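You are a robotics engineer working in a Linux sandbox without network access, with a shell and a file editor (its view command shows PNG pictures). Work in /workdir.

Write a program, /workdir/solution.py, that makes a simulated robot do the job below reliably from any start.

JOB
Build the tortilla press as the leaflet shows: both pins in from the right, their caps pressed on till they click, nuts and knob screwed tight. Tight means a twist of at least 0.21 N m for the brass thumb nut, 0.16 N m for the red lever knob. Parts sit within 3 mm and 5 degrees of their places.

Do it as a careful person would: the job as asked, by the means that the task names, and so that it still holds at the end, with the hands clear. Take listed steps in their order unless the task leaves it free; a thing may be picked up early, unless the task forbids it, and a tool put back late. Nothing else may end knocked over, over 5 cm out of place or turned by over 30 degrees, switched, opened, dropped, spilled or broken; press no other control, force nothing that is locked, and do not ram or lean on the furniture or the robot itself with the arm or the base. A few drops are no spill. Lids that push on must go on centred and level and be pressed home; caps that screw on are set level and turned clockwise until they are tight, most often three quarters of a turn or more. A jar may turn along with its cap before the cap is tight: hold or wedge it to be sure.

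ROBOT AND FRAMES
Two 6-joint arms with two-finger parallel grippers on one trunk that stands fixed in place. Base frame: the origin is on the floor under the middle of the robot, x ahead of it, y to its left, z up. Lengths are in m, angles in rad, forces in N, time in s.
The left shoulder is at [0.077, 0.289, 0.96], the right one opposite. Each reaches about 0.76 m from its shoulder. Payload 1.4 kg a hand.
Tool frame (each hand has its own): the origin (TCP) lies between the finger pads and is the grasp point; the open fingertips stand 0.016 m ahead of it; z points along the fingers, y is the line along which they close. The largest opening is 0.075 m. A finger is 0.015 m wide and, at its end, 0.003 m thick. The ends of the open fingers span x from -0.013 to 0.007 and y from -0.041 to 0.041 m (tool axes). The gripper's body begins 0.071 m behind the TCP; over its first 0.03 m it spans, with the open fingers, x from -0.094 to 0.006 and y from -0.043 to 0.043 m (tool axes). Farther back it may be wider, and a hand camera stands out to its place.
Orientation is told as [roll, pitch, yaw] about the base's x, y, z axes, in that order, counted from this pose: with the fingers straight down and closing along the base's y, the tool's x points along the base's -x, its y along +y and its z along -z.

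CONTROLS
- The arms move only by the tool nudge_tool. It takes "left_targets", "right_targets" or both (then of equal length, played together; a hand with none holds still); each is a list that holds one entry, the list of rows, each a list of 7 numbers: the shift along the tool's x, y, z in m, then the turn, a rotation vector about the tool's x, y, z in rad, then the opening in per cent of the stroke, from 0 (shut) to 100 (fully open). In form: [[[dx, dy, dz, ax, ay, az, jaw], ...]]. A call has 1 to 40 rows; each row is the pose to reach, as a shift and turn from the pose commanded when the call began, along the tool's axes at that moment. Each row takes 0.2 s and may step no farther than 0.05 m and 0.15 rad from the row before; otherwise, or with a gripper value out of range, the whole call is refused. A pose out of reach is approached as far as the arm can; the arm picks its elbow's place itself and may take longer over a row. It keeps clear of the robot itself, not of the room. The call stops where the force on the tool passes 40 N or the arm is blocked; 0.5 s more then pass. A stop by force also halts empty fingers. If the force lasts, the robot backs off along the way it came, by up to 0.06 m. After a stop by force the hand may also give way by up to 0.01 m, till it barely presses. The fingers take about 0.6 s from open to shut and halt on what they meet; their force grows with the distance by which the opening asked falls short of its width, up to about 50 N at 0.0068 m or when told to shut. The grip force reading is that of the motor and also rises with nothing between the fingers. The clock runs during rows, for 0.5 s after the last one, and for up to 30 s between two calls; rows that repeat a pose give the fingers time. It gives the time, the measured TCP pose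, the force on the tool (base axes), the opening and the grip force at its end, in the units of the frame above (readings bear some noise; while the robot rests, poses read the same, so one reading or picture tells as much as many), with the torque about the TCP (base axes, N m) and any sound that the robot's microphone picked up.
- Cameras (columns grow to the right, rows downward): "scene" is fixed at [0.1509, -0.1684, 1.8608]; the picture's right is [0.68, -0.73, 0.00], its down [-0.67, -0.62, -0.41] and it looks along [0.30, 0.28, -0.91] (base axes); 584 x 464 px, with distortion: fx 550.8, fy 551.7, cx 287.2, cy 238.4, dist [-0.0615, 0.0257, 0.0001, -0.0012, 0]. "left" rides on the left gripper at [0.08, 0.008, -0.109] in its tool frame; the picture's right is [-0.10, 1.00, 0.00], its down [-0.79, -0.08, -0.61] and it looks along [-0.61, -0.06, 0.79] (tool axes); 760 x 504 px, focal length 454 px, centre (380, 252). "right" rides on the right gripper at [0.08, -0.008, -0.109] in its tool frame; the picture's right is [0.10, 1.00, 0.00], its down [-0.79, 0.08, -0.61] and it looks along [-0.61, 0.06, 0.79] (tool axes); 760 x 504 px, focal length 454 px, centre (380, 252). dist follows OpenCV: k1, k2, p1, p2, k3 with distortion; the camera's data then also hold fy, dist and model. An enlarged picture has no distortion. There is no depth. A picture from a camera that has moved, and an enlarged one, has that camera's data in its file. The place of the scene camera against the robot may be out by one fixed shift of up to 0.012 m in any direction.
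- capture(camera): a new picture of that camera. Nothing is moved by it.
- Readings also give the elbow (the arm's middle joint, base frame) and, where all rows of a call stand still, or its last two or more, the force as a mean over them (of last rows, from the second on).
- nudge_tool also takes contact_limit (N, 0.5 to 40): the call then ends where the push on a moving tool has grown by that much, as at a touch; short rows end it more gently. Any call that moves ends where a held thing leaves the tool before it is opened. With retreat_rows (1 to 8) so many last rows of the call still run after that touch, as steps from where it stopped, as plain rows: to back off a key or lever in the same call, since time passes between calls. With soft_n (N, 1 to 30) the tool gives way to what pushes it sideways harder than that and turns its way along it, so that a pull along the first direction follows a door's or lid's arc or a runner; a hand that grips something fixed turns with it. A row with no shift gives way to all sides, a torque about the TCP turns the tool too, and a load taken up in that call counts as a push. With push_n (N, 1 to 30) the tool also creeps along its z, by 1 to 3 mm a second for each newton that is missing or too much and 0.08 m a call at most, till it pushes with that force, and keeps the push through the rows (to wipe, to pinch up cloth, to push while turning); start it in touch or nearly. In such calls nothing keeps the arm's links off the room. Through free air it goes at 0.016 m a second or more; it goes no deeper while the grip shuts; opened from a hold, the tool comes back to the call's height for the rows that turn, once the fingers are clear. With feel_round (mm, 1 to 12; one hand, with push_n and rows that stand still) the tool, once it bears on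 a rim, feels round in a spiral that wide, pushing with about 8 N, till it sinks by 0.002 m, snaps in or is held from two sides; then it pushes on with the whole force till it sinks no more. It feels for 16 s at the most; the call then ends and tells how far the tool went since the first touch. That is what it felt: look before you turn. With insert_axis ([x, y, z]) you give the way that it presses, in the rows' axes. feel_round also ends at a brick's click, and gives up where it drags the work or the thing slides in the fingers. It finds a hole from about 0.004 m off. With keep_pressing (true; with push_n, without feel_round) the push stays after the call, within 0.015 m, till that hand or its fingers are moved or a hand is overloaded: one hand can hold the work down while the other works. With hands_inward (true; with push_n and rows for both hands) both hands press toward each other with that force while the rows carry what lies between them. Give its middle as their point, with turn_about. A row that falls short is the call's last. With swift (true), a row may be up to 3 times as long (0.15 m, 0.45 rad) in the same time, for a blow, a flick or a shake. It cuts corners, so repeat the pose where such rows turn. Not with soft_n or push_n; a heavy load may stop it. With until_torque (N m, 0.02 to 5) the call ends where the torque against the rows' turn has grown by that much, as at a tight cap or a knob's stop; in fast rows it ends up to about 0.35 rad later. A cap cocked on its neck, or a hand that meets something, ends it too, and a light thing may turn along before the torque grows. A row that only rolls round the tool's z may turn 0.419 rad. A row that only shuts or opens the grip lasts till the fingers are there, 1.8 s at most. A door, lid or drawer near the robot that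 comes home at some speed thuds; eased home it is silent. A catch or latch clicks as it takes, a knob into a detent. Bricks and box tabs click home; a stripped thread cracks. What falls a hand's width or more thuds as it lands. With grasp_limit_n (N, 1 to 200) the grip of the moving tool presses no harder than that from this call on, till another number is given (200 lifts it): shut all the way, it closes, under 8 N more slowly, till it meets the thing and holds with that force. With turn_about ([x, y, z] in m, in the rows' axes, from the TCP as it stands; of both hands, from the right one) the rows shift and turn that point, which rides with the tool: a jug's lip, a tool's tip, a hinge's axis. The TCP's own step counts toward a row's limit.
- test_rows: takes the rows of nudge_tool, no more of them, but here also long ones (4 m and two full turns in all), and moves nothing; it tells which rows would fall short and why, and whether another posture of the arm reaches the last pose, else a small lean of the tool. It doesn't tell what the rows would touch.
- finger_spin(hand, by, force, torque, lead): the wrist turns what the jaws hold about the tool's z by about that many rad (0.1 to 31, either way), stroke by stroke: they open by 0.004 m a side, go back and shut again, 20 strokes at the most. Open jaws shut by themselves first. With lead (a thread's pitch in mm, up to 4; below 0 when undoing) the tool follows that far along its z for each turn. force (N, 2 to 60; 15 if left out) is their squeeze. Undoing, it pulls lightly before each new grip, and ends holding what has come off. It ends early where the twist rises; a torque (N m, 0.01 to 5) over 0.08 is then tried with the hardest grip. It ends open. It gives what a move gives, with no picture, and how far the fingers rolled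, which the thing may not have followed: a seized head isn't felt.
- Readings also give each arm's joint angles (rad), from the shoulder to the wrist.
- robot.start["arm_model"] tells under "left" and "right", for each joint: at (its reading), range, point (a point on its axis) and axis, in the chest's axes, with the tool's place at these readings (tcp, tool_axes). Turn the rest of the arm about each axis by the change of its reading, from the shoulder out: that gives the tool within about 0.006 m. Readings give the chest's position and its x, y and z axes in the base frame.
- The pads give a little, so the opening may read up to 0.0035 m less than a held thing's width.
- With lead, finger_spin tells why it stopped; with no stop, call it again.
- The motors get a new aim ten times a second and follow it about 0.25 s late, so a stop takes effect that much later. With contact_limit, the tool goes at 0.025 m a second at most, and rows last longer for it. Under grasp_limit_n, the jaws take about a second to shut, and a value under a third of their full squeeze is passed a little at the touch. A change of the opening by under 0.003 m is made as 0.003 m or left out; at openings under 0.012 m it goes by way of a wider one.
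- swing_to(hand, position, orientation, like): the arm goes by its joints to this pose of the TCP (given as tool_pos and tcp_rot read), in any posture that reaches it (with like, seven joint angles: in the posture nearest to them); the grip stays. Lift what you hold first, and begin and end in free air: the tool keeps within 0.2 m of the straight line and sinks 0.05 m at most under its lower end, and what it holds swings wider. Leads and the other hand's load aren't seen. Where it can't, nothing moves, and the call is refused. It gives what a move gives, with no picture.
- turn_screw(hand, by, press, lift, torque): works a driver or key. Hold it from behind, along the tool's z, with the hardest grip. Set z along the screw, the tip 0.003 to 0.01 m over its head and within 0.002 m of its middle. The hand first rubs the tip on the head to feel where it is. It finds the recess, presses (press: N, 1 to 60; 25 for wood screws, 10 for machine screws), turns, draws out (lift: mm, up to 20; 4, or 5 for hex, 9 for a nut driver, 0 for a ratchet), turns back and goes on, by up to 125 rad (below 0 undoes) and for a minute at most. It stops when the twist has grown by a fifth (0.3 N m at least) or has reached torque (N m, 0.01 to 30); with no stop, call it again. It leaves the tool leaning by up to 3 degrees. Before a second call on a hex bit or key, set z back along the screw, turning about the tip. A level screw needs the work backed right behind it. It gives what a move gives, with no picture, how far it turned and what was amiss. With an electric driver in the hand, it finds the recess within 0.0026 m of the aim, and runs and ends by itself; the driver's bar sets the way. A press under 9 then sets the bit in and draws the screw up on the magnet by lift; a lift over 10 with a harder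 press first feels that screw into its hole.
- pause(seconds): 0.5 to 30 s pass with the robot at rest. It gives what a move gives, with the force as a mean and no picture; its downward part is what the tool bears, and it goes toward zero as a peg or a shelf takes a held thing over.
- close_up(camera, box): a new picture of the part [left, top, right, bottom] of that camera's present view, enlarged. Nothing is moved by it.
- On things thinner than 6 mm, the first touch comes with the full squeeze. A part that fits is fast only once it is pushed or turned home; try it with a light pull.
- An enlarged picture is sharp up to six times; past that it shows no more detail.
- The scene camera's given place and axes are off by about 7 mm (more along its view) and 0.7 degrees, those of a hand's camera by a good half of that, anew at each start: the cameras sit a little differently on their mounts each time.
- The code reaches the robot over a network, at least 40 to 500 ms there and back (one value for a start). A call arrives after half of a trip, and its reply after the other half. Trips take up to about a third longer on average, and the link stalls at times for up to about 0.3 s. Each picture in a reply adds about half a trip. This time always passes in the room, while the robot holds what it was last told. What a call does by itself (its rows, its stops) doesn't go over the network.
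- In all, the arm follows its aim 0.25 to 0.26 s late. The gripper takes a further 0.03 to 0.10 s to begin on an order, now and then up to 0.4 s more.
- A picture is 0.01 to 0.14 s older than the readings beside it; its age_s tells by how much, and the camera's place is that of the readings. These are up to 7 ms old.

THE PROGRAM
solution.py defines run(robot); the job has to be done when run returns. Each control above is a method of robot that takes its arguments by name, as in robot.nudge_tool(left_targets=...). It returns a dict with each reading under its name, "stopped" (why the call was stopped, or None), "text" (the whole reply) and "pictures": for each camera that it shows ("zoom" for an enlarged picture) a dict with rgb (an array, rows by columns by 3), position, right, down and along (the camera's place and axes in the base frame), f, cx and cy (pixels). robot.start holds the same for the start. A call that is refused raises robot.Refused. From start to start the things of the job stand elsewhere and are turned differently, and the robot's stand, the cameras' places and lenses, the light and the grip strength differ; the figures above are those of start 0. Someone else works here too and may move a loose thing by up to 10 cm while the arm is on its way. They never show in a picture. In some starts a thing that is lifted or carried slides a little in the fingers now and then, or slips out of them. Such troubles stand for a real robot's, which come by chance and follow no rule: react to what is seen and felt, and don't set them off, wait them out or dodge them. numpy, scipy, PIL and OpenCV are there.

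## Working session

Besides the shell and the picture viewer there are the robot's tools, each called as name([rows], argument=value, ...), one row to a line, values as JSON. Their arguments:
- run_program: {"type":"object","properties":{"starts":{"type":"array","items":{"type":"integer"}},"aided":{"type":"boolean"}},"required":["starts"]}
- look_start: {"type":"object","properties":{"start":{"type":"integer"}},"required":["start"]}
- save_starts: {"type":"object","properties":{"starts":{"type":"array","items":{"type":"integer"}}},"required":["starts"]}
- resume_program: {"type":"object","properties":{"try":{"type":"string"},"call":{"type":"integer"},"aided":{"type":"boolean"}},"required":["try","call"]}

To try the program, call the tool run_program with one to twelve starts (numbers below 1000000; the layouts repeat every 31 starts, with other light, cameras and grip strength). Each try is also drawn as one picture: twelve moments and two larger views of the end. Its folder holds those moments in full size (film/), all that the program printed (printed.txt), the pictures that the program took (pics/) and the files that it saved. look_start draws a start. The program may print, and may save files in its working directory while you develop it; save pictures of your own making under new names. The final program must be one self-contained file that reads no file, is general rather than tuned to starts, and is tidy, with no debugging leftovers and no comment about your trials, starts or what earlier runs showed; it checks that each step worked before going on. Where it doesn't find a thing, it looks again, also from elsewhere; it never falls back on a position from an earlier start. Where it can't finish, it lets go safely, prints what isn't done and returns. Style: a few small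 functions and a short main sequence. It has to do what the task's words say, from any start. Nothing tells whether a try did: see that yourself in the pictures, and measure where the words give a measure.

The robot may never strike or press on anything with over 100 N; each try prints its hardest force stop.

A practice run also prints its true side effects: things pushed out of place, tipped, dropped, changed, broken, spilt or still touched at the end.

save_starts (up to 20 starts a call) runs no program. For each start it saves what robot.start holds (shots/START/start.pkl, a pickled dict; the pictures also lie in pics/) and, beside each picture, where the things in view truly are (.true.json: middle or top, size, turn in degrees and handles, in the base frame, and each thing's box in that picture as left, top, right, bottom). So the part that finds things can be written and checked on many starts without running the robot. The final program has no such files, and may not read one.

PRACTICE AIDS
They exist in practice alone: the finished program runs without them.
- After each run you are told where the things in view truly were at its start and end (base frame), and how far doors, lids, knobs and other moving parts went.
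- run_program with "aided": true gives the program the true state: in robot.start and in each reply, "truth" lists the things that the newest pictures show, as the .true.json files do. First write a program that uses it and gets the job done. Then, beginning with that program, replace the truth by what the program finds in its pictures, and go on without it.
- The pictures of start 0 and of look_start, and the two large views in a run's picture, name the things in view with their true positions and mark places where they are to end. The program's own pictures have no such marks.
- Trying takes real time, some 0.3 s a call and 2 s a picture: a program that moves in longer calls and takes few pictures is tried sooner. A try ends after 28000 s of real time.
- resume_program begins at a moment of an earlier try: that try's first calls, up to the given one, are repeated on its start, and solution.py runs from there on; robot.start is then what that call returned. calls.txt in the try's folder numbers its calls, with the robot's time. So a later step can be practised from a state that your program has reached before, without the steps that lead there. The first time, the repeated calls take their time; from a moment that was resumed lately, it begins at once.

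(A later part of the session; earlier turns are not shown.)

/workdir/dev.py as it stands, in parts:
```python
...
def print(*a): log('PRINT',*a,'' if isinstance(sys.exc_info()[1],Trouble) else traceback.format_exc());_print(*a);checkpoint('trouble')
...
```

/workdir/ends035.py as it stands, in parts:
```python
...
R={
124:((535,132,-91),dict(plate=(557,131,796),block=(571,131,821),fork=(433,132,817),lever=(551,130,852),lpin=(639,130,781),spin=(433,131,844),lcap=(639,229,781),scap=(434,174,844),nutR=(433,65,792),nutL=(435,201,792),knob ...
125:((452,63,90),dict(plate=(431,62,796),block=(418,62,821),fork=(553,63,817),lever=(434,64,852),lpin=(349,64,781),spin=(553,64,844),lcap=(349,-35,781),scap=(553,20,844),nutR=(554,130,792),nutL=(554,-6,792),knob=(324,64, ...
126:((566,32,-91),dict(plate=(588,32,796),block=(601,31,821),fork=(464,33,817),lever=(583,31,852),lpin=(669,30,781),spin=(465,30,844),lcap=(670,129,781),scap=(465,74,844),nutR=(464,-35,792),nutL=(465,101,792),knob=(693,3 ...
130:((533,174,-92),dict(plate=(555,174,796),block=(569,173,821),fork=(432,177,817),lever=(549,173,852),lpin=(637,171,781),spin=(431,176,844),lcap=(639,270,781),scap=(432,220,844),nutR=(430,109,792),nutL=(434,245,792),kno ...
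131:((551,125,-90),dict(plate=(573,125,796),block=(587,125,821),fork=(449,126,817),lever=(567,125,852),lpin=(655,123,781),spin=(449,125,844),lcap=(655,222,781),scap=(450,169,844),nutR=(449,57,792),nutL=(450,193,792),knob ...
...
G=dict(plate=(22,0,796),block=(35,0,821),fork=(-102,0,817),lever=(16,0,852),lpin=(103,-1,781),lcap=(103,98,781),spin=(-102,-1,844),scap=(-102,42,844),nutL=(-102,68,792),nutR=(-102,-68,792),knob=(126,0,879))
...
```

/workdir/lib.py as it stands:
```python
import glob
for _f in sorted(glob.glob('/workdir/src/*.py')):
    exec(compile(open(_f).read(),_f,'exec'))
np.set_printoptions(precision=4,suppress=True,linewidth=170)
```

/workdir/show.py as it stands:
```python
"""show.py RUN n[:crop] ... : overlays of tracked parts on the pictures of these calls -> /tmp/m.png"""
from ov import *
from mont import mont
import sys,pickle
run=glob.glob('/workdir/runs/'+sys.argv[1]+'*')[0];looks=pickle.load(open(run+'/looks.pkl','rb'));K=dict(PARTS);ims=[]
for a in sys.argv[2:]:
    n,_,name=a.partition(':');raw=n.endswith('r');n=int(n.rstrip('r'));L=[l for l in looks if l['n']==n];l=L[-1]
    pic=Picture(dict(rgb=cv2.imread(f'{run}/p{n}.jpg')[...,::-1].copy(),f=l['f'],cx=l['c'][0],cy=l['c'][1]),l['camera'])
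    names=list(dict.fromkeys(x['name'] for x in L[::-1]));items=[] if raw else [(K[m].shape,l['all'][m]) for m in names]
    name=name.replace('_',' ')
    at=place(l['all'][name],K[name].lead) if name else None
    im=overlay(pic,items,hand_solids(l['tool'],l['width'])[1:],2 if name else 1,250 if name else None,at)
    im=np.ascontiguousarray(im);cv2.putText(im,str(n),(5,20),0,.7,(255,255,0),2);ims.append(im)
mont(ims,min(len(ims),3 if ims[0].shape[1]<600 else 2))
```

```bash
cd /workdir && wc -l solution.py && diff -rq src old/src_035; grep -n "open(\|imwrite\|pickle\|np.save\|truth" solution.py | head; ls runs | tail -15; cat ends035.py | head -70; grep -n "def centre_lever" -A45 solution.py
```

```text
2162 solution.py
034_start57
034_start94
034_start97
035_start124
035_start125
035_start126
035_start130
035_start131
035_start137
035_start138
035_start139
035_start149
035_start152
035_start153
035_start154
import numpy as np
# true end poses as printed by the run: base(x,y,yaw), then parts
R={
124:((535,132,-91),dict(plate=(557,131,796),block=(571,131,821),fork=(433,132,817),lever=(551,130,852),lpin=(639,130,781),spin=(433,131,844),lcap=(639,229,781),scap=(434,174,844),nutR=(433,65,792),nutL=(435,201,792),knob=(661,129,879))),
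125:((452,63,90),dict(plate=(431,62,796),block=(418,62,821),fork=(553,63,817),lever=(434,64,852),lpin=(349,64,781),spin=(553,64,844),lcap=(349,-35,781),scap=(553,20,844),nutR=(554,130,792),nutL=(554,-6,792),knob=(324,64,879))),
126:((566,32,-91),dict(plate=(588,32,796),block=(601,31,821),fork=(464,33,817),lever=(583,31,852),lpin=(669,30,781),spin=(465,30,844),lcap=(670,129,781),scap=(465,74,844),nutR=(464,-35,792),nutL=(465,101,792),knob=(693,30,879))),
130:((533,174,-92),dict(plate=(555,174,796),block=(569,173,821),fork=(432,177,817),lever=(549,173,852),lpin=(637,171,781),spin=(431,176,844),lcap=(639,270,781),scap=(432,220,844),nutR=(430,109,792),nutL=(434,245,792),knob=(659,169,879))),
131:((551,125,-90),dict(plate=(573,125,796),block=(587,125,821),fork=(449,126,817),lever=(567,125,852),lpin=(655,123,781),spin=(449,125,844),lcap=(655,222,781),scap=(450,169,844),nutR=(449,57,792),nutL=(450,193,792),knob=(677,124,879))),
137:((505,147,-93),dict(plate=(527,146,796),block=(540,145,821),fork=(404,152,817),lever=(522,145,852),lpin=(609,141,781),spin=(404,151,844),lcap=(613,240,781),scap=(406,195,844),nutR=(400,84,792),nutL=(407,220,792),knob=(631,139,879))),
138:((416,127,-89),dict(plate=(437,127,796),block=(450,128,821),fork=(313,124,817),lever=(431,127,852),lpin=(519,129,781),lcap=(517,227,781),knob=(541,129,879))),
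139:((486,23,-89),dict(plate=(509,23,796),block=(522,23,821),fork=(384,22,817),lever=(502,23,852),lpin=(590,22,781),spin=(384,20,844),lcap=(588,121,781),scap=(383,64,844),nutR=(386,-47,792),nutL=(384,89,792),knob=(612,24,879))),
149:((459,90,-89),dict(plate=(480,91,796),block=(493,91,821),fork=(357,88,817),lever=(474,88,852),lpin=(562,91,781),spin=(356,87,844),lcap=(561,190,781),scap=(356,131,844),nutR=(358,21,792),nutL=(356,157,792),knob=(584,88,879))),
152:((485,165,-91),dict(plate=(506,165,796),block=(520,164,821),fork=(382,166,817),lever=(502,165,852),lpin=(588,162,781),spin=(383,165,844),lcap=(590,261,781),scap=(384,209,844),nutR=(382,99,792),nutL=(385,235,792),knob=(611,163,879))),
153:((417,188,-89),dict(plate=(439,188,796),block=(452,188,821),fork=(316,186,817),lever=(434,189,852),lpin=(521,190,781),spin=(316,183,844),lcap=(518,288,781),scap=(315,227,844),nutR=(317,117,792),nutL=(314,253,792),knob=(543,191,879))),
154:((529,68,-89),dict(plate=(552,69,796),block=(565,69,821),fork=(428,67,817),lever=(546,67,852),lpin=(633,69,781),spin=(427,64,844),lcap=(632,168,781),scap=(426,108,844),nutR=(429,-2,792),nutL=(427,134,792),knob=(655,69,879))),
}
G=dict(plate=(22,0,796),block=(35,0,821),fork=(-102,0,817),lever=(16,0,852),lpin=(103,-1,781),lcap=(103,98,781),spin=(-102,-1,844),scap=(-102,42,844),nutL=(-102,68,792),nutR=(-102,-68,792),knob=(126,0,879))
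def report(R):
  for s,((x,y,a),P) in R.items():
    best=None
    for da in np.linspace(-.5,.5,11):
        t=np.radians(a+da+90);M=np.array([[np.cos(t),-np.sin(t),0],[np.sin(t),np.cos(t),0],[0,0,1]])
        e={k:np.linalg.norm((np.array(v)-[x,y,0])@M-G[k]) for k,v in P.items()}
        c=sum(v*v for v in e.values())
        if best is None or c<best[0]: best=(c,e)
    e=best[1];k=max(e,key=e.get);print(s,len(e),'parts, worst',k,round(e[k],1),'mm')
if __name__=='__main__': report(R)
2046:def centre_lever(cell, seat):
2047-    """Swings the lever by its knob to the middle of its play."""
2048-    knob, lever = seat.part, seat.mate
2049-    for _ in range(6):
2050-        lever.doubt(0, [0, 0, 1.5], lever.pose)
2051-        inspect(cell, knob)
2052-        aside = (inv(cell.base.pose) @ knob.pose)[1, 3]
2053-        if abs(aside) < .002:
2054-            return
2055-        arm = regrasp(cell, seat, cell.arms)
2056-        swing = spin(Z, -aside / seat.local[0, 3], lever.pose[:3, 3])
2057-        goal = swing @ arm.pose
2058-        for gain in (0, .8, .6):
2059-            arm.steer(goal, .01 * Z, gain)
2060-            arm.move(goal)
2061-        lever.local = inv(lever.parent.pose) @ swing @ lever.pose
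2062-        let_go(cell, arm)
2063-    raise Trouble("the lever stays off the middle")
2064-
2065-
2066-def screw_on(cell, seat):
2067-    """Sets a part on its thread and tightens it, then tries its tightness with a new grip."""
2068-    if not seat.entered():
2069-        place_part(cell, seat.short(THREAD))
2070-        seat.part.doubt([0, 0, 2], 0)
2071-    arm, angle, twists = regrasp(cell, seat, cell.arms), 0, [0]
2072-    for pace in (.25, .1):
2073-        angle = tighten(cell, arm, seat, angle, twists, pace)
2074-    go_back(cell, arm, seat.part, angle, 0)
2075-    let_go(cell, arm)
2076-    print(f"{seat.part.name}: tightened with {twists[-1]:.2f} N m")
2077-    if seat.part.kind is KNOB:
2078-        centre_lever(cell, seat)
2079-
2080-
2081-# ---------------------------------------------------------------- the job
2082-
2083-def across(x, y, z):
2084-    """The seat of a pin whose head is at this point on the right."""
2085-    return frame(np.array([x, y, z]) * MM, X, -Y)
2086-
2087-
2088-def cap_seat(pin):
2089-    return pose((CAP.entry - pin.entry) * Z, np.pi * X)
2090-
2091-
```

View /tmp/m.png

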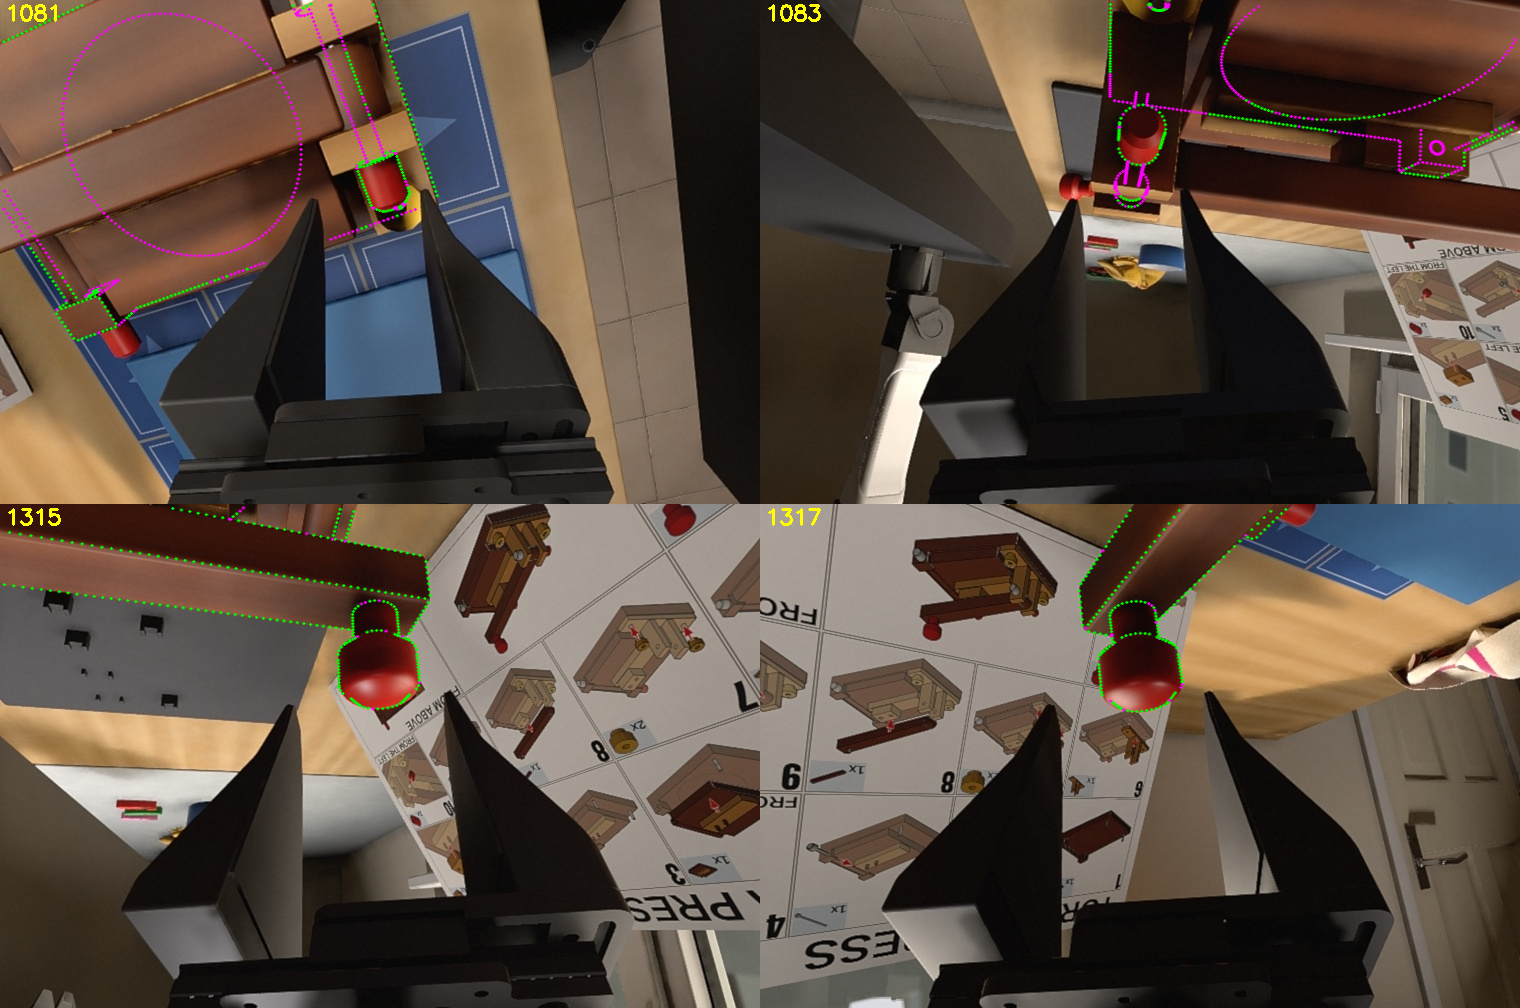

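```bash
cd /workdir && tail -45 runs/035_start149/printed.txt | cut -c1-220; sed -n 2091,2162p solution.py
```

```text
first nut: tightened with 0.43 N m
second nut: tightened with 0.44 N m
knob: tightened with 0.67 N m
calls 1303 time 3387.0 cpu 364

STEPS = [("plate", "base", pose([0, 0, .0303]), 4, place_part),
         ("long pin", "base", across(95, -85, 42.1), 4, fit_pin),
         ("first cap", "long pin", cap_seat(LONG_PIN), 27, fit_cap),
         ("block", "plate", pose([.0261, 0, .0398]), 20, place_part),
         ("fork", "base", pose([-.11, 0, .0303]), 10, place_part),
         ("first nut", "base", pose([-.11, .068, .0423]), 3, screw_on),
         ("second nut", "base", pose([-.11, -.068, .0423]), 3, screw_on),
         ("lever", "fork", pose([0, 0, .0742]), 4, place_part),
         ("short pin", "fork", across(0, -30, 75.5), 4, fit_pin),
         ("second cap", "short pin", cap_seat(SHORT_PIN), 27, fit_cap),
         ("knob", "lever", pose([.2287, 0, .0121]), 3, screw_on)]


def verify(cell, seat):
    """Looks whether a part has stayed in its place, and from then on counts it as part of the press."""
    part = seat.part
    for built in cell.built[1:]:
        built.doubt(.4, .15)
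    if not inspect(cell, part, seat.pose()[:3, 3] if part.kind.is_round else None):
        raise Trouble(f"the {part.name} does not show in its place")
    if not seat.holds(.0025, .004 if part.kind.is_round else .002):
        raise Trouble(f"the {part.name} is not home")
    info = inv(spread(.7, min(.3, .4 * MM / part.kind.entry / DEG)))
    cell.belief.update(np.eye(len(cell.belief.cov))[part.slot], info, info @ twist(inv(part.local) @ seat.local))
    cell.built.append(part)
    cell.seats[part] = seat


def free_hands(cell, seat):
    for arm in sorted(cell.arms, key=lambda arm: bool(arm.held)):
        with suppress(Trouble):
            check_load(arm)
        if arm.held and not (arm.held is seat.part and seat.entered()):
            set_aside(cell, arm)
        elif arm.grasp:
            let_go(cell, arm, seat.mate)


def do_step(cell, seat, join):
    """Joins a part to the press; after any trouble, frees the hands, finds the press again and starts over."""
    for attempt in range(12):
        cell.passage = []
        for arm in cell.arms:
            arm.tries = attempt
        try:
            if attempt:
                free_hands(cell, seat)
                cell.base.doubt(*PUSH)
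                locate(cell, cell.base)
                locate(cell, seat.part)
            join(cell, seat)
            return verify(cell, seat)
        except Exception as trouble:
            print(f"{seat.part.name}: {trouble}")
    with suppress(Trouble):
        free_hands(cell, seat)
    raise Trouble(f"the {seat.part.name} could not be fitted")


def run(robot):
    cell = Cell(robot)
    try:
        survey(cell)
        for name, mate, local, force, join in STEPS:
            if cell.parts[name] not in cell.built:
                do_step(cell, Seat(cell.parts[name], cell.parts[mate], local, force), join)
    except Exception as trouble:
        print(f"Stopped: {trouble}. Not done:", ", ".join(name for name, *_ in STEPS if cell.parts[name] not in cell.built))
    for arm in cell.arms:
        with suppress(Trouble):
            park(cell, arm)
```

```bash
cd /workdir && cat > /tmp/k.py <<'E'
import sys; sys.path.insert(0,'/workdir')
import numpy as np
from ends035 import R,G
for s,((x,y,a),P) in R.items():
    # frame from the parts that are fixed to the base
    ks=[k for k in ('plate','block','fork','lpin','lcap','nutL','nutR') if k in P]
    A=np.array([G[k][:2] for k in ks]+[(0,0)],float);B=np.array([P[k][:2] for k in ks]+[(x,y)],float)
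    a0,b0=A.mean(0),B.mean(0);H=(A-a0).T@(B-b0);t=np.arctan2(H[0,1]-H[1,0],H[0,0]+H[1,1])
    M=np.array([[np.cos(t),-np.sin(t)],[np.sin(t),np.cos(t)]])
    f=lambda k:(np.array(P[k][:2])-b0)@M+a0
    print(s,'yaw',round(np.degrees(t)-90,2),a,'knob',f('knob').round(1),'lever',f('lever').round(1))
E
OMP_NUM_THREADS=1 python /tmp/k.py; for d in runs/035_start*; do echo $d; grep -i "knob" $d/printed.txt | tail -3 | cut -c1-200; done
```

```text
124 yaw -90.52 -91 knob [125.5  -1.6] lever [15.5 -1.6]
125 yaw 89.89 90 knob [128.2  -1.2] lever [18.2 -1.5]
126 yaw -90.55 -91 knob [126.9  -0.7] lever [16.9 -0.8]
130 yaw -91.45 -92 knob [125.4  -2.2] lever [15.3 -1. ]
131 yaw -90.34 -90 knob [ 1.256e+02 -1.000e-01] lever [15.6  0.3]
137 yaw -92.81 -93 knob [125.8  -1.8] lever [16.7 -1.2]
138 yaw -88.63 -89 knob [125.5  -0.9] lever [15.4 -0.2]
139 yaw -89.39 -89 knob [125.4   0.2] lever [15.4  0.4]
149 yaw -89.13 -89 knob [125.1  -4.2] lever [15.2 -2.6]
152 yaw -91.08 -91 knob [126.1   0.5] lever [17.1  0.4]
153 yaw -88.62 -89 knob [125.6   0.2] lever [16.6  0.8]
154 yaw -89.05 -89 knob [125.   -1.3] lever [16.  -1.5]
runs/035_start124
knob: tightened with 0.49 N m
runs/035_start125
knob: tightened with 0.63 N m
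runs/035_start126
knob: tightened with 0.36 N m
runs/035_start130
knob: tightened with 0.40 N m
runs/035_start131
knob: the right arm was stopped
knob: tightened with 0.40 N m
runs/035_start137
knob: tightened with 0.47 N m
runs/035_start138
knob: tightened with 0.50 N m
runs/035_start139
knob: tightened with 0.46 N m
runs/035_start149
knob: tightened with 0.67 N m
runs/035_start152
knob: tightened with 0.39 N m
runs/035_start153
knob: the right arm was stopped
knob: tightened with 0.38 N m
runs/035_start154
knob: tightened with 0.38 N m
```

```bash
cd /workdir && ls runs/035_start149 | head -20; cat tr.sh; cat sum.sh; ./tr.sh 035_start149 1240 1310 '.' 2>/dev/null | cut -c1-230 | tail -70
```

```text
calls.pkl
calls.txt
cp_1101.pkl
cp_1294.pkl
cp_1303.pkl
cp_183.pkl
cp_20.pkl
cp_331.pkl
cp_379.pkl
cp_428.pkl
cp_65.pkl
cp_658.pkl
cp_662.pkl
cp_862.pkl
cp_868.pkl
cp_917.pkl
cp_980.pkl
film
film.png
looks.pkl
#!/bin/bash
# tr.sh RUN FROM TO [grep -v pattern]
awk -v a=$2 -v b=$3 '($1~/^[0-9]+$/ && $1>=a && $1<=b) || /^[A-Za-z<].*(Error|Trouble)/' /workdir/runs/$1*/trace.txt | grep -v -E "${4:-^$}" | sed -e 's/true tilt/t/; s/  */ /g; s/, /,/g; s/ cpu [0-9]*//; s/ None//; s/nudge //' | cut -c1-${W:-150}
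#!/bin/bash
# sum.sh RUN : short summary of a traced run
grep -E "PRINT|checkpoint|> do_step|< (stroke|drive|verify)|< recheck True|Error|heard|REFUSED|STOP|out of reach|> put_down" /workdir/runs/$1*/trace.txt | grep -v "checkpoint do_step" | sed 's/  */ /g; s/cpu [0-9]*//; s/\[ /[/g; s/offset //; s/ None//; s/seat of //' | sed -e 's/< stroke \([^ ]*\) \[[^]]* \([^ ]*\)\].*/S \1 \2/' | cut -c1-${W:-140} | awk '{ if ($3=="S") {printf "%.2f ",$4; s=1} else {if (s) print ""; s=0; print} }'
```

```bash
cd /workdir && grep -n "^def inspect" -A48 solution.py; grep -n "^def let_go" -A36 solution.py; grep -n "    def holds" -A14 solution.py; grep -n "    def doubt" -A16 solution.py
```

```text
1437:def inspect(cell, part, focus=None):
1438-    """Looks closely at a part from several sides; tells whether it is where it was believed to be."""
1439-    arms = sorted((arm for arm in cell.arms if not arm.held), key=lambda arm: norm(part.middle - SHOULDER[arm.side]))
1440-    size, loose = part.kind.shape.radius if focus is None else .02, not part.parent and part is not cell.base
1441-    view, hits, evidence, last = 0 * Z, 0, 0, 4
1442-    for count in range(9):
1443-        if count > last or hits >= 2 and (evidence > 1 or part.sure or not (loose and part.kind.two_ways)):
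1444-            break
1445-        arm, point = arms[0], part.middle if focus is None else focus
1446-        park(cell, arm.partner)
1447-        if not aim_camera(cell, arm, viewpoints(arm, point, .17 + 1.2 * size, 1, view),
1448-                          showing(part.kind.shape, part.pose, point, .1 + .4 * size)):
1449-            arms.reverse()
1450-            continue
1451-        view, picture = unit(point - arm.camera.pose[:3, 3]), arm.picture()
1452-        for other in dict.fromkeys([cell.base, part.parent or cell.base]) if part is not cell.base else ():
1453-            track(cell, arm, picture, other)
1454-        if loose and recheck(cell, arm, picture, part):
1455-            hits, evidence, last = 0, 0, max(last, count + 2)
1456-        if loose and part.kind.two_ways and not part.sure:
1457-            if part.kind is CAP and track(cell, arm, picture, part).good:
1458-                picture = arm.picture(part.middle, .035)
1459-            evidence += way_round(cell, arm, picture, part)
1460-            if evidence < 0:
1461-                evidence = -evidence
1462-                part.attach(None, turned_round(part), part_spread(part.kind, turned_round(part), 4, 4))
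1463-        hits += track(cell, arm, picture, part).good
1464-    part.sure = hits >= 2
1465-    return part.sure
1466-
1467-
1468-def locate(cell, part):
1469-    """Makes sure of where a part lies, and finds it again if it has been pushed, moved or dropped."""
1470-    trusted = part.sure
1471-    for attempt in range(5):
1472-        if not part.known:
1473-            hunt(cell, part, part.last)
1474-        if inspect(cell, part):
1475-            for other in cell.loose(part):
1476-                if norm(other.middle - part.middle) < .012:
1477-                    other.lose(mistaken=True)
1478-            return
1479-        if part is cell.base and attempt < 2:
1480-            part.doubt([25, 25, .3], [.3, .3, 5])
1481-        elif part.parent and not attempt:
1482-            part.doubt(4, 6)
1483-        else:
1484-            part.lose(mistaken=not trusted)
1485-            trusted = False
1631:def let_go(cell, arm, mate=None):
1632-    """Takes all load off the fingers, opens them and draws back."""
1633-    part, arm.carrying = arm.held, False
1634-    with suppress(Trouble):
1635-        arm.follow([arm.joints])
1636-    if part:
1637-        part.attach(mate, part.pose, part_spread(part.kind, part.pose, 1, 1.5))
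1638-    opening, arm.held, arm.braced, arm.grasp = arm.grasp.opening, None, None, None
1639-    arm.grip(opening)
1640-    with suppress(FellShort):
1641-        arm.move(arm.pose @ BACK, .012)
1642-
1643-
1644-def put_down(cell, station):
1645-    arm, part = station.arm, station.arm.held
1646-    T = station.poses[-1] @ carry(cell, station)
1647-    see_load(cell, arm)
1648-    arm.settle(pose(.008 * Z) @ T @ inv(part.local), 1.5 * MM)
1649-    for depth in np.arange(9) * .003:
1650-        arm.move(pose(-depth * Z) @ T @ inv(part.local), .004)
1651-        if underside(part.kind, part.pose) - underside(part.kind, T) + depth > .0018:
1652-            let_go(cell, arm)
1653-            return part.doubt(2, 3)
1654-    arm.move(pose(.05 * Z) @ arm.pose)
1655-    raise Trouble(f"the {part.name} finds nothing to rest on")
1656-
1657-
1658-def places_aside(cell, arms, part, passage=()):
1659-    """The stations for putting a part down clear of a passage."""
1660-    stations = []
1661-    for cost, T in resting_places(cell, part):
1662-        gap = gap_between(passage, [(part.kind.shape, T)]) if passage else 1
1663-        for arm in arms if gap > .008 else ():
1664-            stations.append(table_station(cell, arm, part, T))
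1665-            stations[-1].extra = cost + 5 * norm(T[:2, 3] - cell.origin[:2]) + 200 * max(.02 - gap, 0)
1666-    return stations
1667-
1765:    def holds(self, height, play=.004):
1766-        """Whether the part sits squarely in its seat, at most this far from home."""
1767-        if not (self.part.known and self.mate.known):
1768-            return False
1769-        self.match()
1770-        T, kind, above = inv(self.pose()) @ self.part.pose, self.part.kind, self.offset()[2]
1771-        aside = place(T, np.maximum(kind.lead, [-1, -1, -above])) - kind.lead
1772-        return -.004 < above < height and norm(aside[:2]) < play and norm(twist(T)[3:]) < (9 if kind.is_round else 4) * DEG
1773-
1774-    def entered(self):
1775-        return self.holds(self.entry - .004)
1776-
1777-    def push(self, force):
1778-        return wrench(place(self.part.pose, self.part.kind.centre), -force * self.pose()[:3, 2])
1779-
790:    def doubt(self, shift, turn, axes=None):
791-        self.belief.fade(self.slot, 1, part_spread(self.kind, self.pose, shift, turn, axes))
792-
793-
794-def part_spread(kind, T, shift, turn, axes=None):
795-    """Doubt about a part's pose, given in some axes (or the base's, at its middle), in the part's own axes."""
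796-    A = adjoint(inv(T) @ (pose(place(T, kind.shape.middle)) if axes is None else axes))
797-    A[5] *= not kind.is_round
798-    return A @ spread(shift, turn) @ A.T
799-
800-
801-class Arm:
802-    """Each joint truly stands off its reading by an offset, a flex under torque, backlash and a changing rest."""
803-    known = True
804-    ERRORS = np.array([[0, -8, 0, 0, 0, 0], [0, 1, .1, 7, 6, 6], [1, 0, 0, 1.2, 1.7, .7], [0] * 6]) * 1e-3
805-    DOUBTS = np.array([[22, 14, 10, 28, 28, 55], [.5, .4, .6, 3, 5, 3],
806-                       [.7, .3, .3, 1.5, 1.5, 1], [1.2, 1.2, 1.5, 3, 3, 3]]) * 1e-3
--
1753:    def doubt(self, view=None, solids=()):
1754-        """How far across the seat the leading point may be off: as it is, or after a picture from a view."""
1755-        things, axes = (self.part, self.mate), frame(place(self.part.pose, self.part.kind.lead), *self.pose()[:3, 1:3].T)
1756-        rates = np.concatenate([adjoint(inv(axes)) @ thing.rates() for thing in things])
1757-        cov = rates @ self.part.belief.cov @ rates.T + np.tile(spread(3, 1), (2, 2))
1758-        for thing, rows in zip(things, np.split(np.eye(12), 2)) if view else ():
1759-            edges, rows = Edges(view, thing.kind.shape, thing.pose, solids), adjoint(inv(thing.pose) @ axes) @ rows
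1760-            info, _ = edges.evidence(edges.trust * (norm(place(thing.pose, edges.at) - axes[:3, 3]) < .1), edges.trust)
1761-            cov = cov @ inv(np.eye(12) + rows.T @ info @ rows @ cov)
1762-        apart = np.eye(2, 12) - np.eye(2, 12, 6)
1763-        return np.sqrt(np.linalg.eigvalsh(apart @ cov @ apart.T)[1])
1764-
1765-    def holds(self, height, play=.004):
1766-        """Whether the part sits squarely in its seat, at most this far from home."""
1767-        if not (self.part.known and self.mate.known):
1768-            return False
1769-        self.match()
```

```bash
cd /workdir && W=230 ./tr.sh 035_start149 1270 1310 | tail -70; ls runs/035_start149
```

```text
1279 3332.0 > stroke left seat of knob 0.16 0.04
1280 3334.3 . l 8 w32.4 g58.2 F[1.23,-2.14,3.61] T[0.07,0.11,0.23] 
1280 3334.3 < stroke 0.2291 offset [-0.0 0.0 0.8] turn [ 0.0 -0.0 -0.0]
1280 3334.3 > stroke left seat of knob 0.12 0.04
1281 3336.6 . l 8 w32.4 g58.4 F[-0.69,-0.59,2.1] T[0.1,0.17,0.27] 
1281 3336.6 < stroke 0.2707 offset [-0.0 0.0 0.7] turn [ 0.0 -0.0 -0.0]
1281 3336.6 > stroke left seat of knob 0.08 0.04
1282 3338.6 . l 7 w32.4 g58.0 F[1.0,-1.94,4.25] T[0.12,0.09,0.16] 
1282 3338.6 < stroke 0.1614 offset [-0.0 0.0 0.7] turn [ 0.0 -0.0 -0.0]
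1282 3338.6 > stroke left seat of knob 0.04 0.04
1283 3340.6 . l 7 w32.1 g58.1 F[1.01,-2.41,3.75] T[0.07,0.09,0.3] 
1283 3340.6 < stroke 0.3003 offset [-0.0 0.0 0.7] turn [ 0.0 -0.0 -0.0]
1283 3340.6 > stroke left seat of knob -1.388e-17 0.04
1284 3342.7 . l 7 w32.1 g58.0 F[1.05,-2.72,3.38] T[0.06,0.07,0.47] 
1284 3342.7 < stroke 0.469 offset [-0.0 0.0 0.7] turn [ 0.0 -0.0 -0.0]
1284 3342.7 < tighten -0.04 offset [-0.0 0.0 0.7] turn [ 0.0 -0.0 -0.0]
1284 3342.7 > tighten left seat of knob -0.04 0.1
1285 3342.7 see l lever n83 sh0.79 m0.72 [-0.4 2.7 0.6] [ 0.4 0.1 -0.8] 
1285 3342.7 see l knob n76 sh0.66 m0.50 [0.2 0.3 0.2] [-0.0 0.0 0.0] 
1286 3346.5 . l 12 w42.3 g0.1 F[0.4,-0.5,0.3] T[0.02,0.0,0.01] 
1287 3347.9 . l 4 w32.1 g58.2 F[-2.22,1.91,0.09] T[0.01,-0.05,-0.04] 
1287 3347.9 > stroke left seat of knob 0.2 0.04
1288 3350.1 . l 8 w32.1 g57.9 F[-1.28,0.37,0.77] T[0.05,-0.07,0.28] 
1288 3350.1 < stroke 0.2793 offset [ 0.0 -0.0 0.9] turn [ 0.0 0.0 -0.0]
1288 3350.1 > stroke left seat of knob 0.16 0.04
1289 3352.4 . l 8 w32.4 g58.2 F[-0.55,-2.07,2.75] T[0.09,0.02,0.67] 
1289 3352.4 < stroke 0.6715 offset [ 0.0 -0.0 0.9] turn [ 0.0 0.0 -0.0]
1289 3352.4 < tighten 0.12 offset [ 0.0 -0.0 0.9] turn [ 0.0 0.0 -0.0]
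1290 3352.4 see l lever n90 sh0.76 m0.66 [0.5 0.9 0.2] [ 0.2 -0.1 -0.6] 
1290 3352.4 see l knob n76 sh0.66 m0.49 [-0.7 0.6 0.3] [-0.1 -0.0 0.0] 
1291 3354.9 . l 8 w42.3 g0.0 F[2.4,-1.0,-0.8] T[0.02,0.0,0.0] 
1291 3354.9 > let_go left
1292 3355.9 . l 2 w42.3 g0.2 F[0.8,-0.5,-0.5] T[0.0,-0.02,-0.01] 
1293 3357.2 . l 4 w50.4 g0.0 F[0.82,-0.69,0.31] T[-0.01,0.0,-0.02] 
1294 3358.8 . l 5 w50.4 g0.0 F[-0.1,-0.2,-0.4] T[-0.01,0.01,-0.02] 
1294 3358.8 PRINT knob: tightened with 0.67 N mType: None
1294 3358.8 == checkpoint trouble
1294 3358.8 > centre_lever seat of knob
1294 3358.8 > inspect knob
1294 3358.8 > park right
1295 3361.5 . l 8 w50.4 g0.1 F[-0.06,-0.04,-0.71] T[0.04,0.01,-0.01] 
1296 3361.5 see l lever n99 sh0.75 m0.67 [-0.1 -2.2 -0.8] [0.1 0.0 0.2] 
1296 3361.5 see l knob n107 sh0.72 m0.65 [-0.4 -0.2 -0.1] [ 0.3 -0.2 -0.0] 
1296 3361.5 > park right
1297 3369.4 . l 32 w50.4 g0.0 F[1.85,-0.75,0.36] T[0.02,0.02,0.02] 
1298 3369.4 see l lever n205 sh0.77 m0.73 [-0.6 -0.5 0.4] [-0.1 0.0 -0.1] 
1298 3369.4 see l knob n104 sh0.68 m0.65 [-0.0 0.8 0.4] [-0.1 0.0 -0.0] 
1298 3369.4 < inspect True
1298 3369.4 < centre_lever offset [-0.2 0.2 1.0] turn [-0.0 -0.1 0.0]
1298 3369.4 < screw_on offset [-0.2 0.2 1.0] turn [-0.0 -0.1 0.0]
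1298 3369.4 > verify seat of knob
1298 3369.4 > inspect knob
1298 3369.4 > park right
1299 3371.9 . l 6 w50.4 g0.0 F[-1.64,0.34,0.26] T[0.02,0.01,0.02] 
1300 3371.9 see l base n42 sh0.77 m0.50 [-1.2 0.4 -0.3] [0.1 0.2 0.1] 
1300 3371.9 see l lever n252 sh0.77 m0.65 [ 0.6 -0.1 -0.9] [-0.0 -0.2 -0.1] 
1300 3371.9 see l knob n103 sh0.69 m0.69 [0.2 0.8 0.4] [-0.1 0.0 -0.0] 
1300 3371.9 > park right
1301 3379.7 . l 32 w50.4 g0.1 F[-1.37,1.25,-0.37] T[-0.03,-0.01,0.02] 
1302 3379.7 see l lever n117 sh0.76 m0.65 [-0.4 -0.4 -0.7] [ 0.5 0.1 -0.1] 
1302 3379.7 see l knob n105 sh0.69 m0.65 [-0.2 0.1 -0.0] [ 0.2 -0.1 0.0] 
1302 3379.7 < inspect True
1302 3379.7 < verify offset [-0.2 0.3 0.9] turn [-0.0 -0.1 -0.0]
1302 3379.7 < do_step offset [-0.2 0.3 0.9] turn [-0.0 -0.1 -0.0]
1302 3379.7 > park left
1303 3387.0 . l 32 w50.4 g0.0 F[1.23,0.42,0.91] T[0.04,0.0,0.04] 
1303 3387.0 > park right
1303 3387.0 == checkpoint end
1303 3387.0 PRINT calls 1303 time 3387.0Type: None
1303 3387.0 == checkpoint trouble
calls.pkl
calls.txt
cp_1101.pkl
cp_1294.pkl
cp_1303.pkl
cp_183.pkl
cp_20.pkl
cp_331.pkl
cp_379.pkl
cp_428.pkl
cp_65.pkl
cp_658.pkl
cp_662.pkl
cp_862.pkl
cp_868.pkl
cp_917.pkl
cp_980.pkl
film
film.png
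looks.pkl
p1006.jpg
p1008.jpg
p1012.jpg
p1015.jpg
p1020.jpg
p1023.jpg
p1025.jpg
p1029.jpg
p1033.jpg
p1036.jpg
p104.jpg
p1041.jpg
p106.jpg
p1060.jpg
p109.jpg
p1099.jpg
p11.jpg
p1101.jpg
p1104.jpg
p1106.jpg
p1108.jpg
p1110.jpg
p1116.jpg
p1119.jpg
p1121.jpg
p1124.jpg
p113.jpg
p1135.jpg
p1141.jpg
p1146.jpg
p1151.jpg
p1157.jpg
p116.jpg
p1163.jpg
p1169.jpg
p1175.jpg
p1181.jpg
p1187.jpg
p1193.jpg
p1199.jpg
p1205.jpg
p1211.jpg
p1217.jpg
p1224.jpg
p1237.jpg
p1250.jpg
p1263.jpg
p1276.jpg
p1285.jpg
p1290.jpg
p1296.jpg
p1298.jpg
p13.jpg
p1300.jpg
p1302.jpg
p142.jpg
p149.jpg
p152.jpg
p155.jpg
p16.jpg
p18.jpg
p181.jpg
p183.jpg
p186.jpg
p187.jpg
p190.jpg
p191.jpg
p194.jpg
p196.jpg
p198.jpg
p20.jpg
p201.jpg
p207.jpg
p209.jpg
p219.jpg
p221.jpg
p224.jpg
p227.jpg
p23.jpg
p237.jpg
p240.jpg
p249.jpg
p25.jpg
p251.jpg
p253.jpg
p255.jpg
p260.jpg
p263.jpg
p265.jpg
p269.jpg
p27.jpg
p272.jpg
p274.jpg
p278.jpg
p29.jpg
p300.jpg
p329.jpg
p331.jpg
p333.jpg
p335.jpg
p337.jpg
p339.jpg
p345.jpg
p347.jpg
p349.jpg
p35.jpg
p354.jpg
p37.jpg
p371.jpg
p377.jpg
p379.jpg
p381.jpg
p383.jpg
p385.jpg
p39.jpg
p390.jpg
p395.jpg
p397.jpg
p399.jpg
p405.jpg
p419.jpg
p425.jpg
p428.jpg
p43.jpg
p431.jpg
p433.jpg
p436.jpg
p439.jpg
p447.jpg
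p450.jpg
p452.jpg
p456.jpg
p469.jpg
p475.jpg
p477.jpg
p482.jpg
p487.jpg
p492.jpg
p497.jpg
p5.jpg
p502.jpg
p507.jpg
p512.jpg
p517.jpg
p522.jpg
p527.jpg
p532.jpg
p537.jpg
p542.jpg
p547.jpg
p556.jpg
p565.jpg
p57.jpg
p574.jpg
p583.jpg
p592.jpg
p601.jpg
p610.jpg
p619.jpg
p628.jpg
p63.jpg
p639.jpg
p65.jpg
p654.jpg
p660.jpg
p662.jpg
p665.jpg
p668.jpg
p670.jpg
p672.jpg
p678.jpg
p68.jpg
p680.jpg
p682.jpg
p687.jpg
p690.jpg
p699.jpg
p7.jpg
p70.jpg
p706.jpg
p708.jpg
p713.jpg
p719.jpg
p72.jpg
p725.jpg
p731.jpg
p737.jpg
p74.jpg
p743.jpg
p749.jpg
p755.jpg
p761.jpg
p767.jpg
p778.jpg
p790.jpg
p80.jpg
p802.jpg
p814.jpg
p82.jpg
p825.jpg
p836.jpg
p844.jpg
p858.jpg
p866.jpg
p868.jpg
p870.jpg
p872.jpg
p874.jpg
p877.jpg
p883.jpg
p885.jpg
p887.jpg
p892.jpg
p9.jpg
p90.jpg
p909.jpg
p915.jpg
p917.jpg
p92.jpg
p920.jpg
p922.jpg
p924.jpg
p926.jpg
p932.jpg
p934.jpg
p937.jpg
p943.jpg
p95.jpg
p97.jpg
p972.jpg
p978.jpg
p980.jpg
p983.jpg
p984.jpg
p986.jpg
p987.jpg
p989.jpg
p991.jpg
p996.jpg
p998.jpg
pics
printed.txt
solution.py
trace.txt
```

```bash
cd /workdir && for d in runs/035_start*; do echo "== $d"; grep -E "centre_lever|< verify.*knob|> regrasp.*knob" $d/trace.txt | tail -6 | cut -c1-200; done; cat show2.py | head -40
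```

```text
== runs/035_start124
1267 3331.6   > regrasp seat of knob [left,right]
1447 3954.0   > centre_lever seat of knob
1451 3966.4    > regrasp seat of knob [left,right]
1467 3997.2   < centre_lever None offset [0.1 0.5 0.5] turn [-0.4  0.3  0.0] cpu 5
== runs/035_start125
1338 3201.6   > regrasp seat of knob [left,right]
1448 3530.9   > centre_lever seat of knob
1452 3540.9    > regrasp seat of knob [left,right]
1469 3574.2   < centre_lever None offset [-0.1 -0.1  0.5] turn [-0.0 -0.1 -0.0] cpu 9
== runs/035_start126
1463 3677.3   > regrasp seat of knob [left,right]
1711 4361.0   > centre_lever seat of knob
1715 4373.8    > regrasp seat of knob [left,right]
1734 4405.2    > regrasp seat of knob [left,right]
1750 4436.0   < centre_lever None offset [-0.3 -0.0  0.5] turn [ 0.0 -0.3  0.0] cpu 9
== runs/035_start130
1126 2928.5   > regrasp seat of knob [left,right]
1298 3529.5   > centre_lever seat of knob
1302 3539.7   < centre_lever None offset [-0.2 -0.2  0.6] turn [ 0.0 -0.2  0.0] cpu 2
== runs/035_start131
1251 3381.1   > regrasp seat of knob [left,right]
1434 3988.4   > centre_lever seat of knob
1438 3998.5    > regrasp seat of knob [left,right]
1455 4033.7   < centre_lever None offset [-0.1 -0.3  0.4] turn [0.3 0.1 0.0] cpu 5
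== runs/035_start137
1184 2865.4   > regrasp seat of knob [left,right]
1356 3483.6   > centre_lever seat of knob
1360 3494.5    > regrasp seat of knob [left,right]
1378 3529.4   < centre_lever None offset [-0.0  0.2  0.6] turn [-0.3  0.0  0.0] cpu 5
== runs/035_start138
1150 2677.8   > regrasp seat of knob [left,right]
1296 3210.9   > centre_lever seat of knob
1300 3221.4    > regrasp seat of knob [left,right]
1317 3259.2   < centre_lever None offset [-0.3  0.2  0.5] turn [-0.1 -0.3  0.0] cpu 8
== runs/035_start139
1259 3144.1   > regrasp seat of knob [left,right]
1419 3719.9   > centre_lever seat of knob
1423 3731.9    > regrasp seat of knob [left,right]
1442 3767.9   < centre_lever None offset [-0.0  0.0  0.7] turn [-0.0 -0.2  0.0] cpu 6
== runs/035_start149
1138 2787.2   > regrasp seat of knob [left,right]
1294 3358.8   > centre_lever seat of knob
1298 3369.4   < centre_lever None offset [-0.2  0.2  1.0] turn [-0.0 -0.1  0.0] cpu 2
== runs/035_start152
1169 2859.0   > regrasp seat of knob [left,right]
1327 3422.7   > centre_lever seat of knob
1331 3434.7    > regrasp seat of knob [left,right]
1348 3468.4   < centre_lever None offset [-0.0  0.4  0.7] turn [-0.2 -0.0  0.0] cpu 6
== runs/035_start153
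1056 2917.6   > regrasp seat of knob [left,right]
1199 3527.4   > centre_lever seat of knob
1203 3537.5    > regrasp seat of knob [left,right]
1220 3575.7   < centre_lever None offset [0.0 0.3 0.6] turn [-0.0 -0.0 -0.0] cpu 7
== runs/035_start154
1193 3304.3   > regrasp seat of knob [left,right]
1372 3930.6   > centre_lever seat of knob
1377 3944.8    > regrasp seat of knob [left,right]
1398 3985.7   < centre_lever None offset [-0.1  0.5  0.6] turn [-0.4  0.0 -0.0] cpu 6
"""show2.py RUN n:part ... : like show.py but centred on the part's origin"""
import sys
s=open('/workdir/show.py').read().replace("K[name].lead)","np.zeros(3))")
exec(s)
```

```bash
cd /workdir && grep -n "checkpoint\|cp_" dev*.py src/*dev* 2>/dev/null | head -20; ls *.py | tr '\n' ' '
```

```text
dev.py:57:def checkpoint(tag):
dev.py:60:    with open(f'cp_{Dev.n}.pkl','wb') as f: Saver(f).dump((Dev.n,Dev.cell))
dev.py:61:    log('== checkpoint',tag)
dev.py:74:        if cp and Dev.cell: checkpoint(name)
dev.py:89:def print(*a): log('PRINT',*a,'' if isinstance(sys.exc_info()[1],Trouble) else traceback.format_exc());_print(*a);checkpoint('trouble')
dev.py:121:    checkpoint('end');pickle.dump(Dev.looks,open('looks.pkl','wb'));pickle.dump(Dev.calls,open('calls.pkl','wb'))
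build.py chock.py cmds.py cp.py dev.py e1.py e10.py e11.py e12.py e13.py e14.py e15.py e16.py e17.py e2.py e3.py e4.py e5.py e6.py e7.py e8.py e9.py ed.py endpose.py ends035.py exp_a.py exp_b.py exp_c.py exp_d.py exp_e.py exp_f.py exp_fine.py exp_survey.py g_.py lib.py mont.py ov.py show.py show2.py sim.py solution.py t1.py t2.py t2_.py t3.py t3_.py t_.py t_b.py t_c.py t_d.py t_e.py t_f.py t_g.py t_h.py t_i.py t_j.py t_k.py t_l.py tfind.py tfind2.py tguard.py tguard2.py tguard3.py tl.py tpaint.py tpaint2.py tplan.py tpress.py ttrack.py 
```

```bash
cd /workdir && cat cp.py; sed -n 40,62p dev.py; cat build.py
```

```text
from lib import *
import pickle,sys
CONFIG={}
_src=open('/workdir/dev.py').read()
exec(_src[:_src.index('def short')])
def load_cp(run,n):
    return Loader(open(glob.glob(f'/workdir/runs/{run}*')[0]+f'/cp_{n}.pkl','rb')).load()[1]
np.set_printoptions(precision=3,suppress=True,linewidth=170,floatmode='maxprec')
    return f"err{(part.middle-t['centre'])*1e3} true tilt {t['tilt']} yaw {t['yaw']}"
def statics():
    out={}
    for k,v in globals().items():
        if isinstance(v,(Kind,Shape)): out[k]=v
        if isinstance(v,Kind): out[k+'.shape']=v.shape
        if isinstance(v,dict) and k.isupper():
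            for i,x in enumerate(v.values()):
                if isinstance(x,Shape): out[f'{k}.{i}']=x
    out.update({k:globals()[k] for k in('Cell','Arm','Thing','Belief','Grasp','Seat')})
    return out
class Saver(pickle.Pickler):
    def persistent_id(s,o):
        if isinstance(o,Spy): return 'robot'
        if isinstance(o,(Kind,Shape,type)): return next((k for k,v in statics().items() if v is o),None)
class Loader(pickle.Unpickler):
    def persistent_load(s,k): return Dev.robot if k=='robot' else statics()[k]
def checkpoint(tag):
    if not Dev.cell: return
    for arm in Dev.cell.arms: arm.reply={k:v for k,v in arm.reply.items() if k not in('pictures','truth')}
    with open(f'cp_{Dev.n}.pkl','wb') as f: Saver(f).dump((Dev.n,Dev.cell))
    log('== checkpoint',tag)
def short(x):
"""build.py -> final; build.py dev [key=value ...] [extra.py] -> traced"""
import glob,sys
s='\n'.join(open(f).read().strip('\n')+'\n\n' for f in sorted(glob.glob('/workdir/src/*.py'))).rstrip('\n')+'\n'
if sys.argv[1:]:
    cfg={a.split('=')[0]:(int(v) if (v:=a.split('=')[1]).isdigit() else v) for a in sys.argv[1:] if '=' in a}
    s+=f'\n\nCONFIG={cfg!r}\n'+open('/workdir/dev.py').read()
    for f in sys.argv[1:]:
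        if f.endswith('.py'): s+='\n\n'+open(f).read()
open('/workdir/solution.py','w').write(s)
print(len(s.splitlines()),'lines')
```

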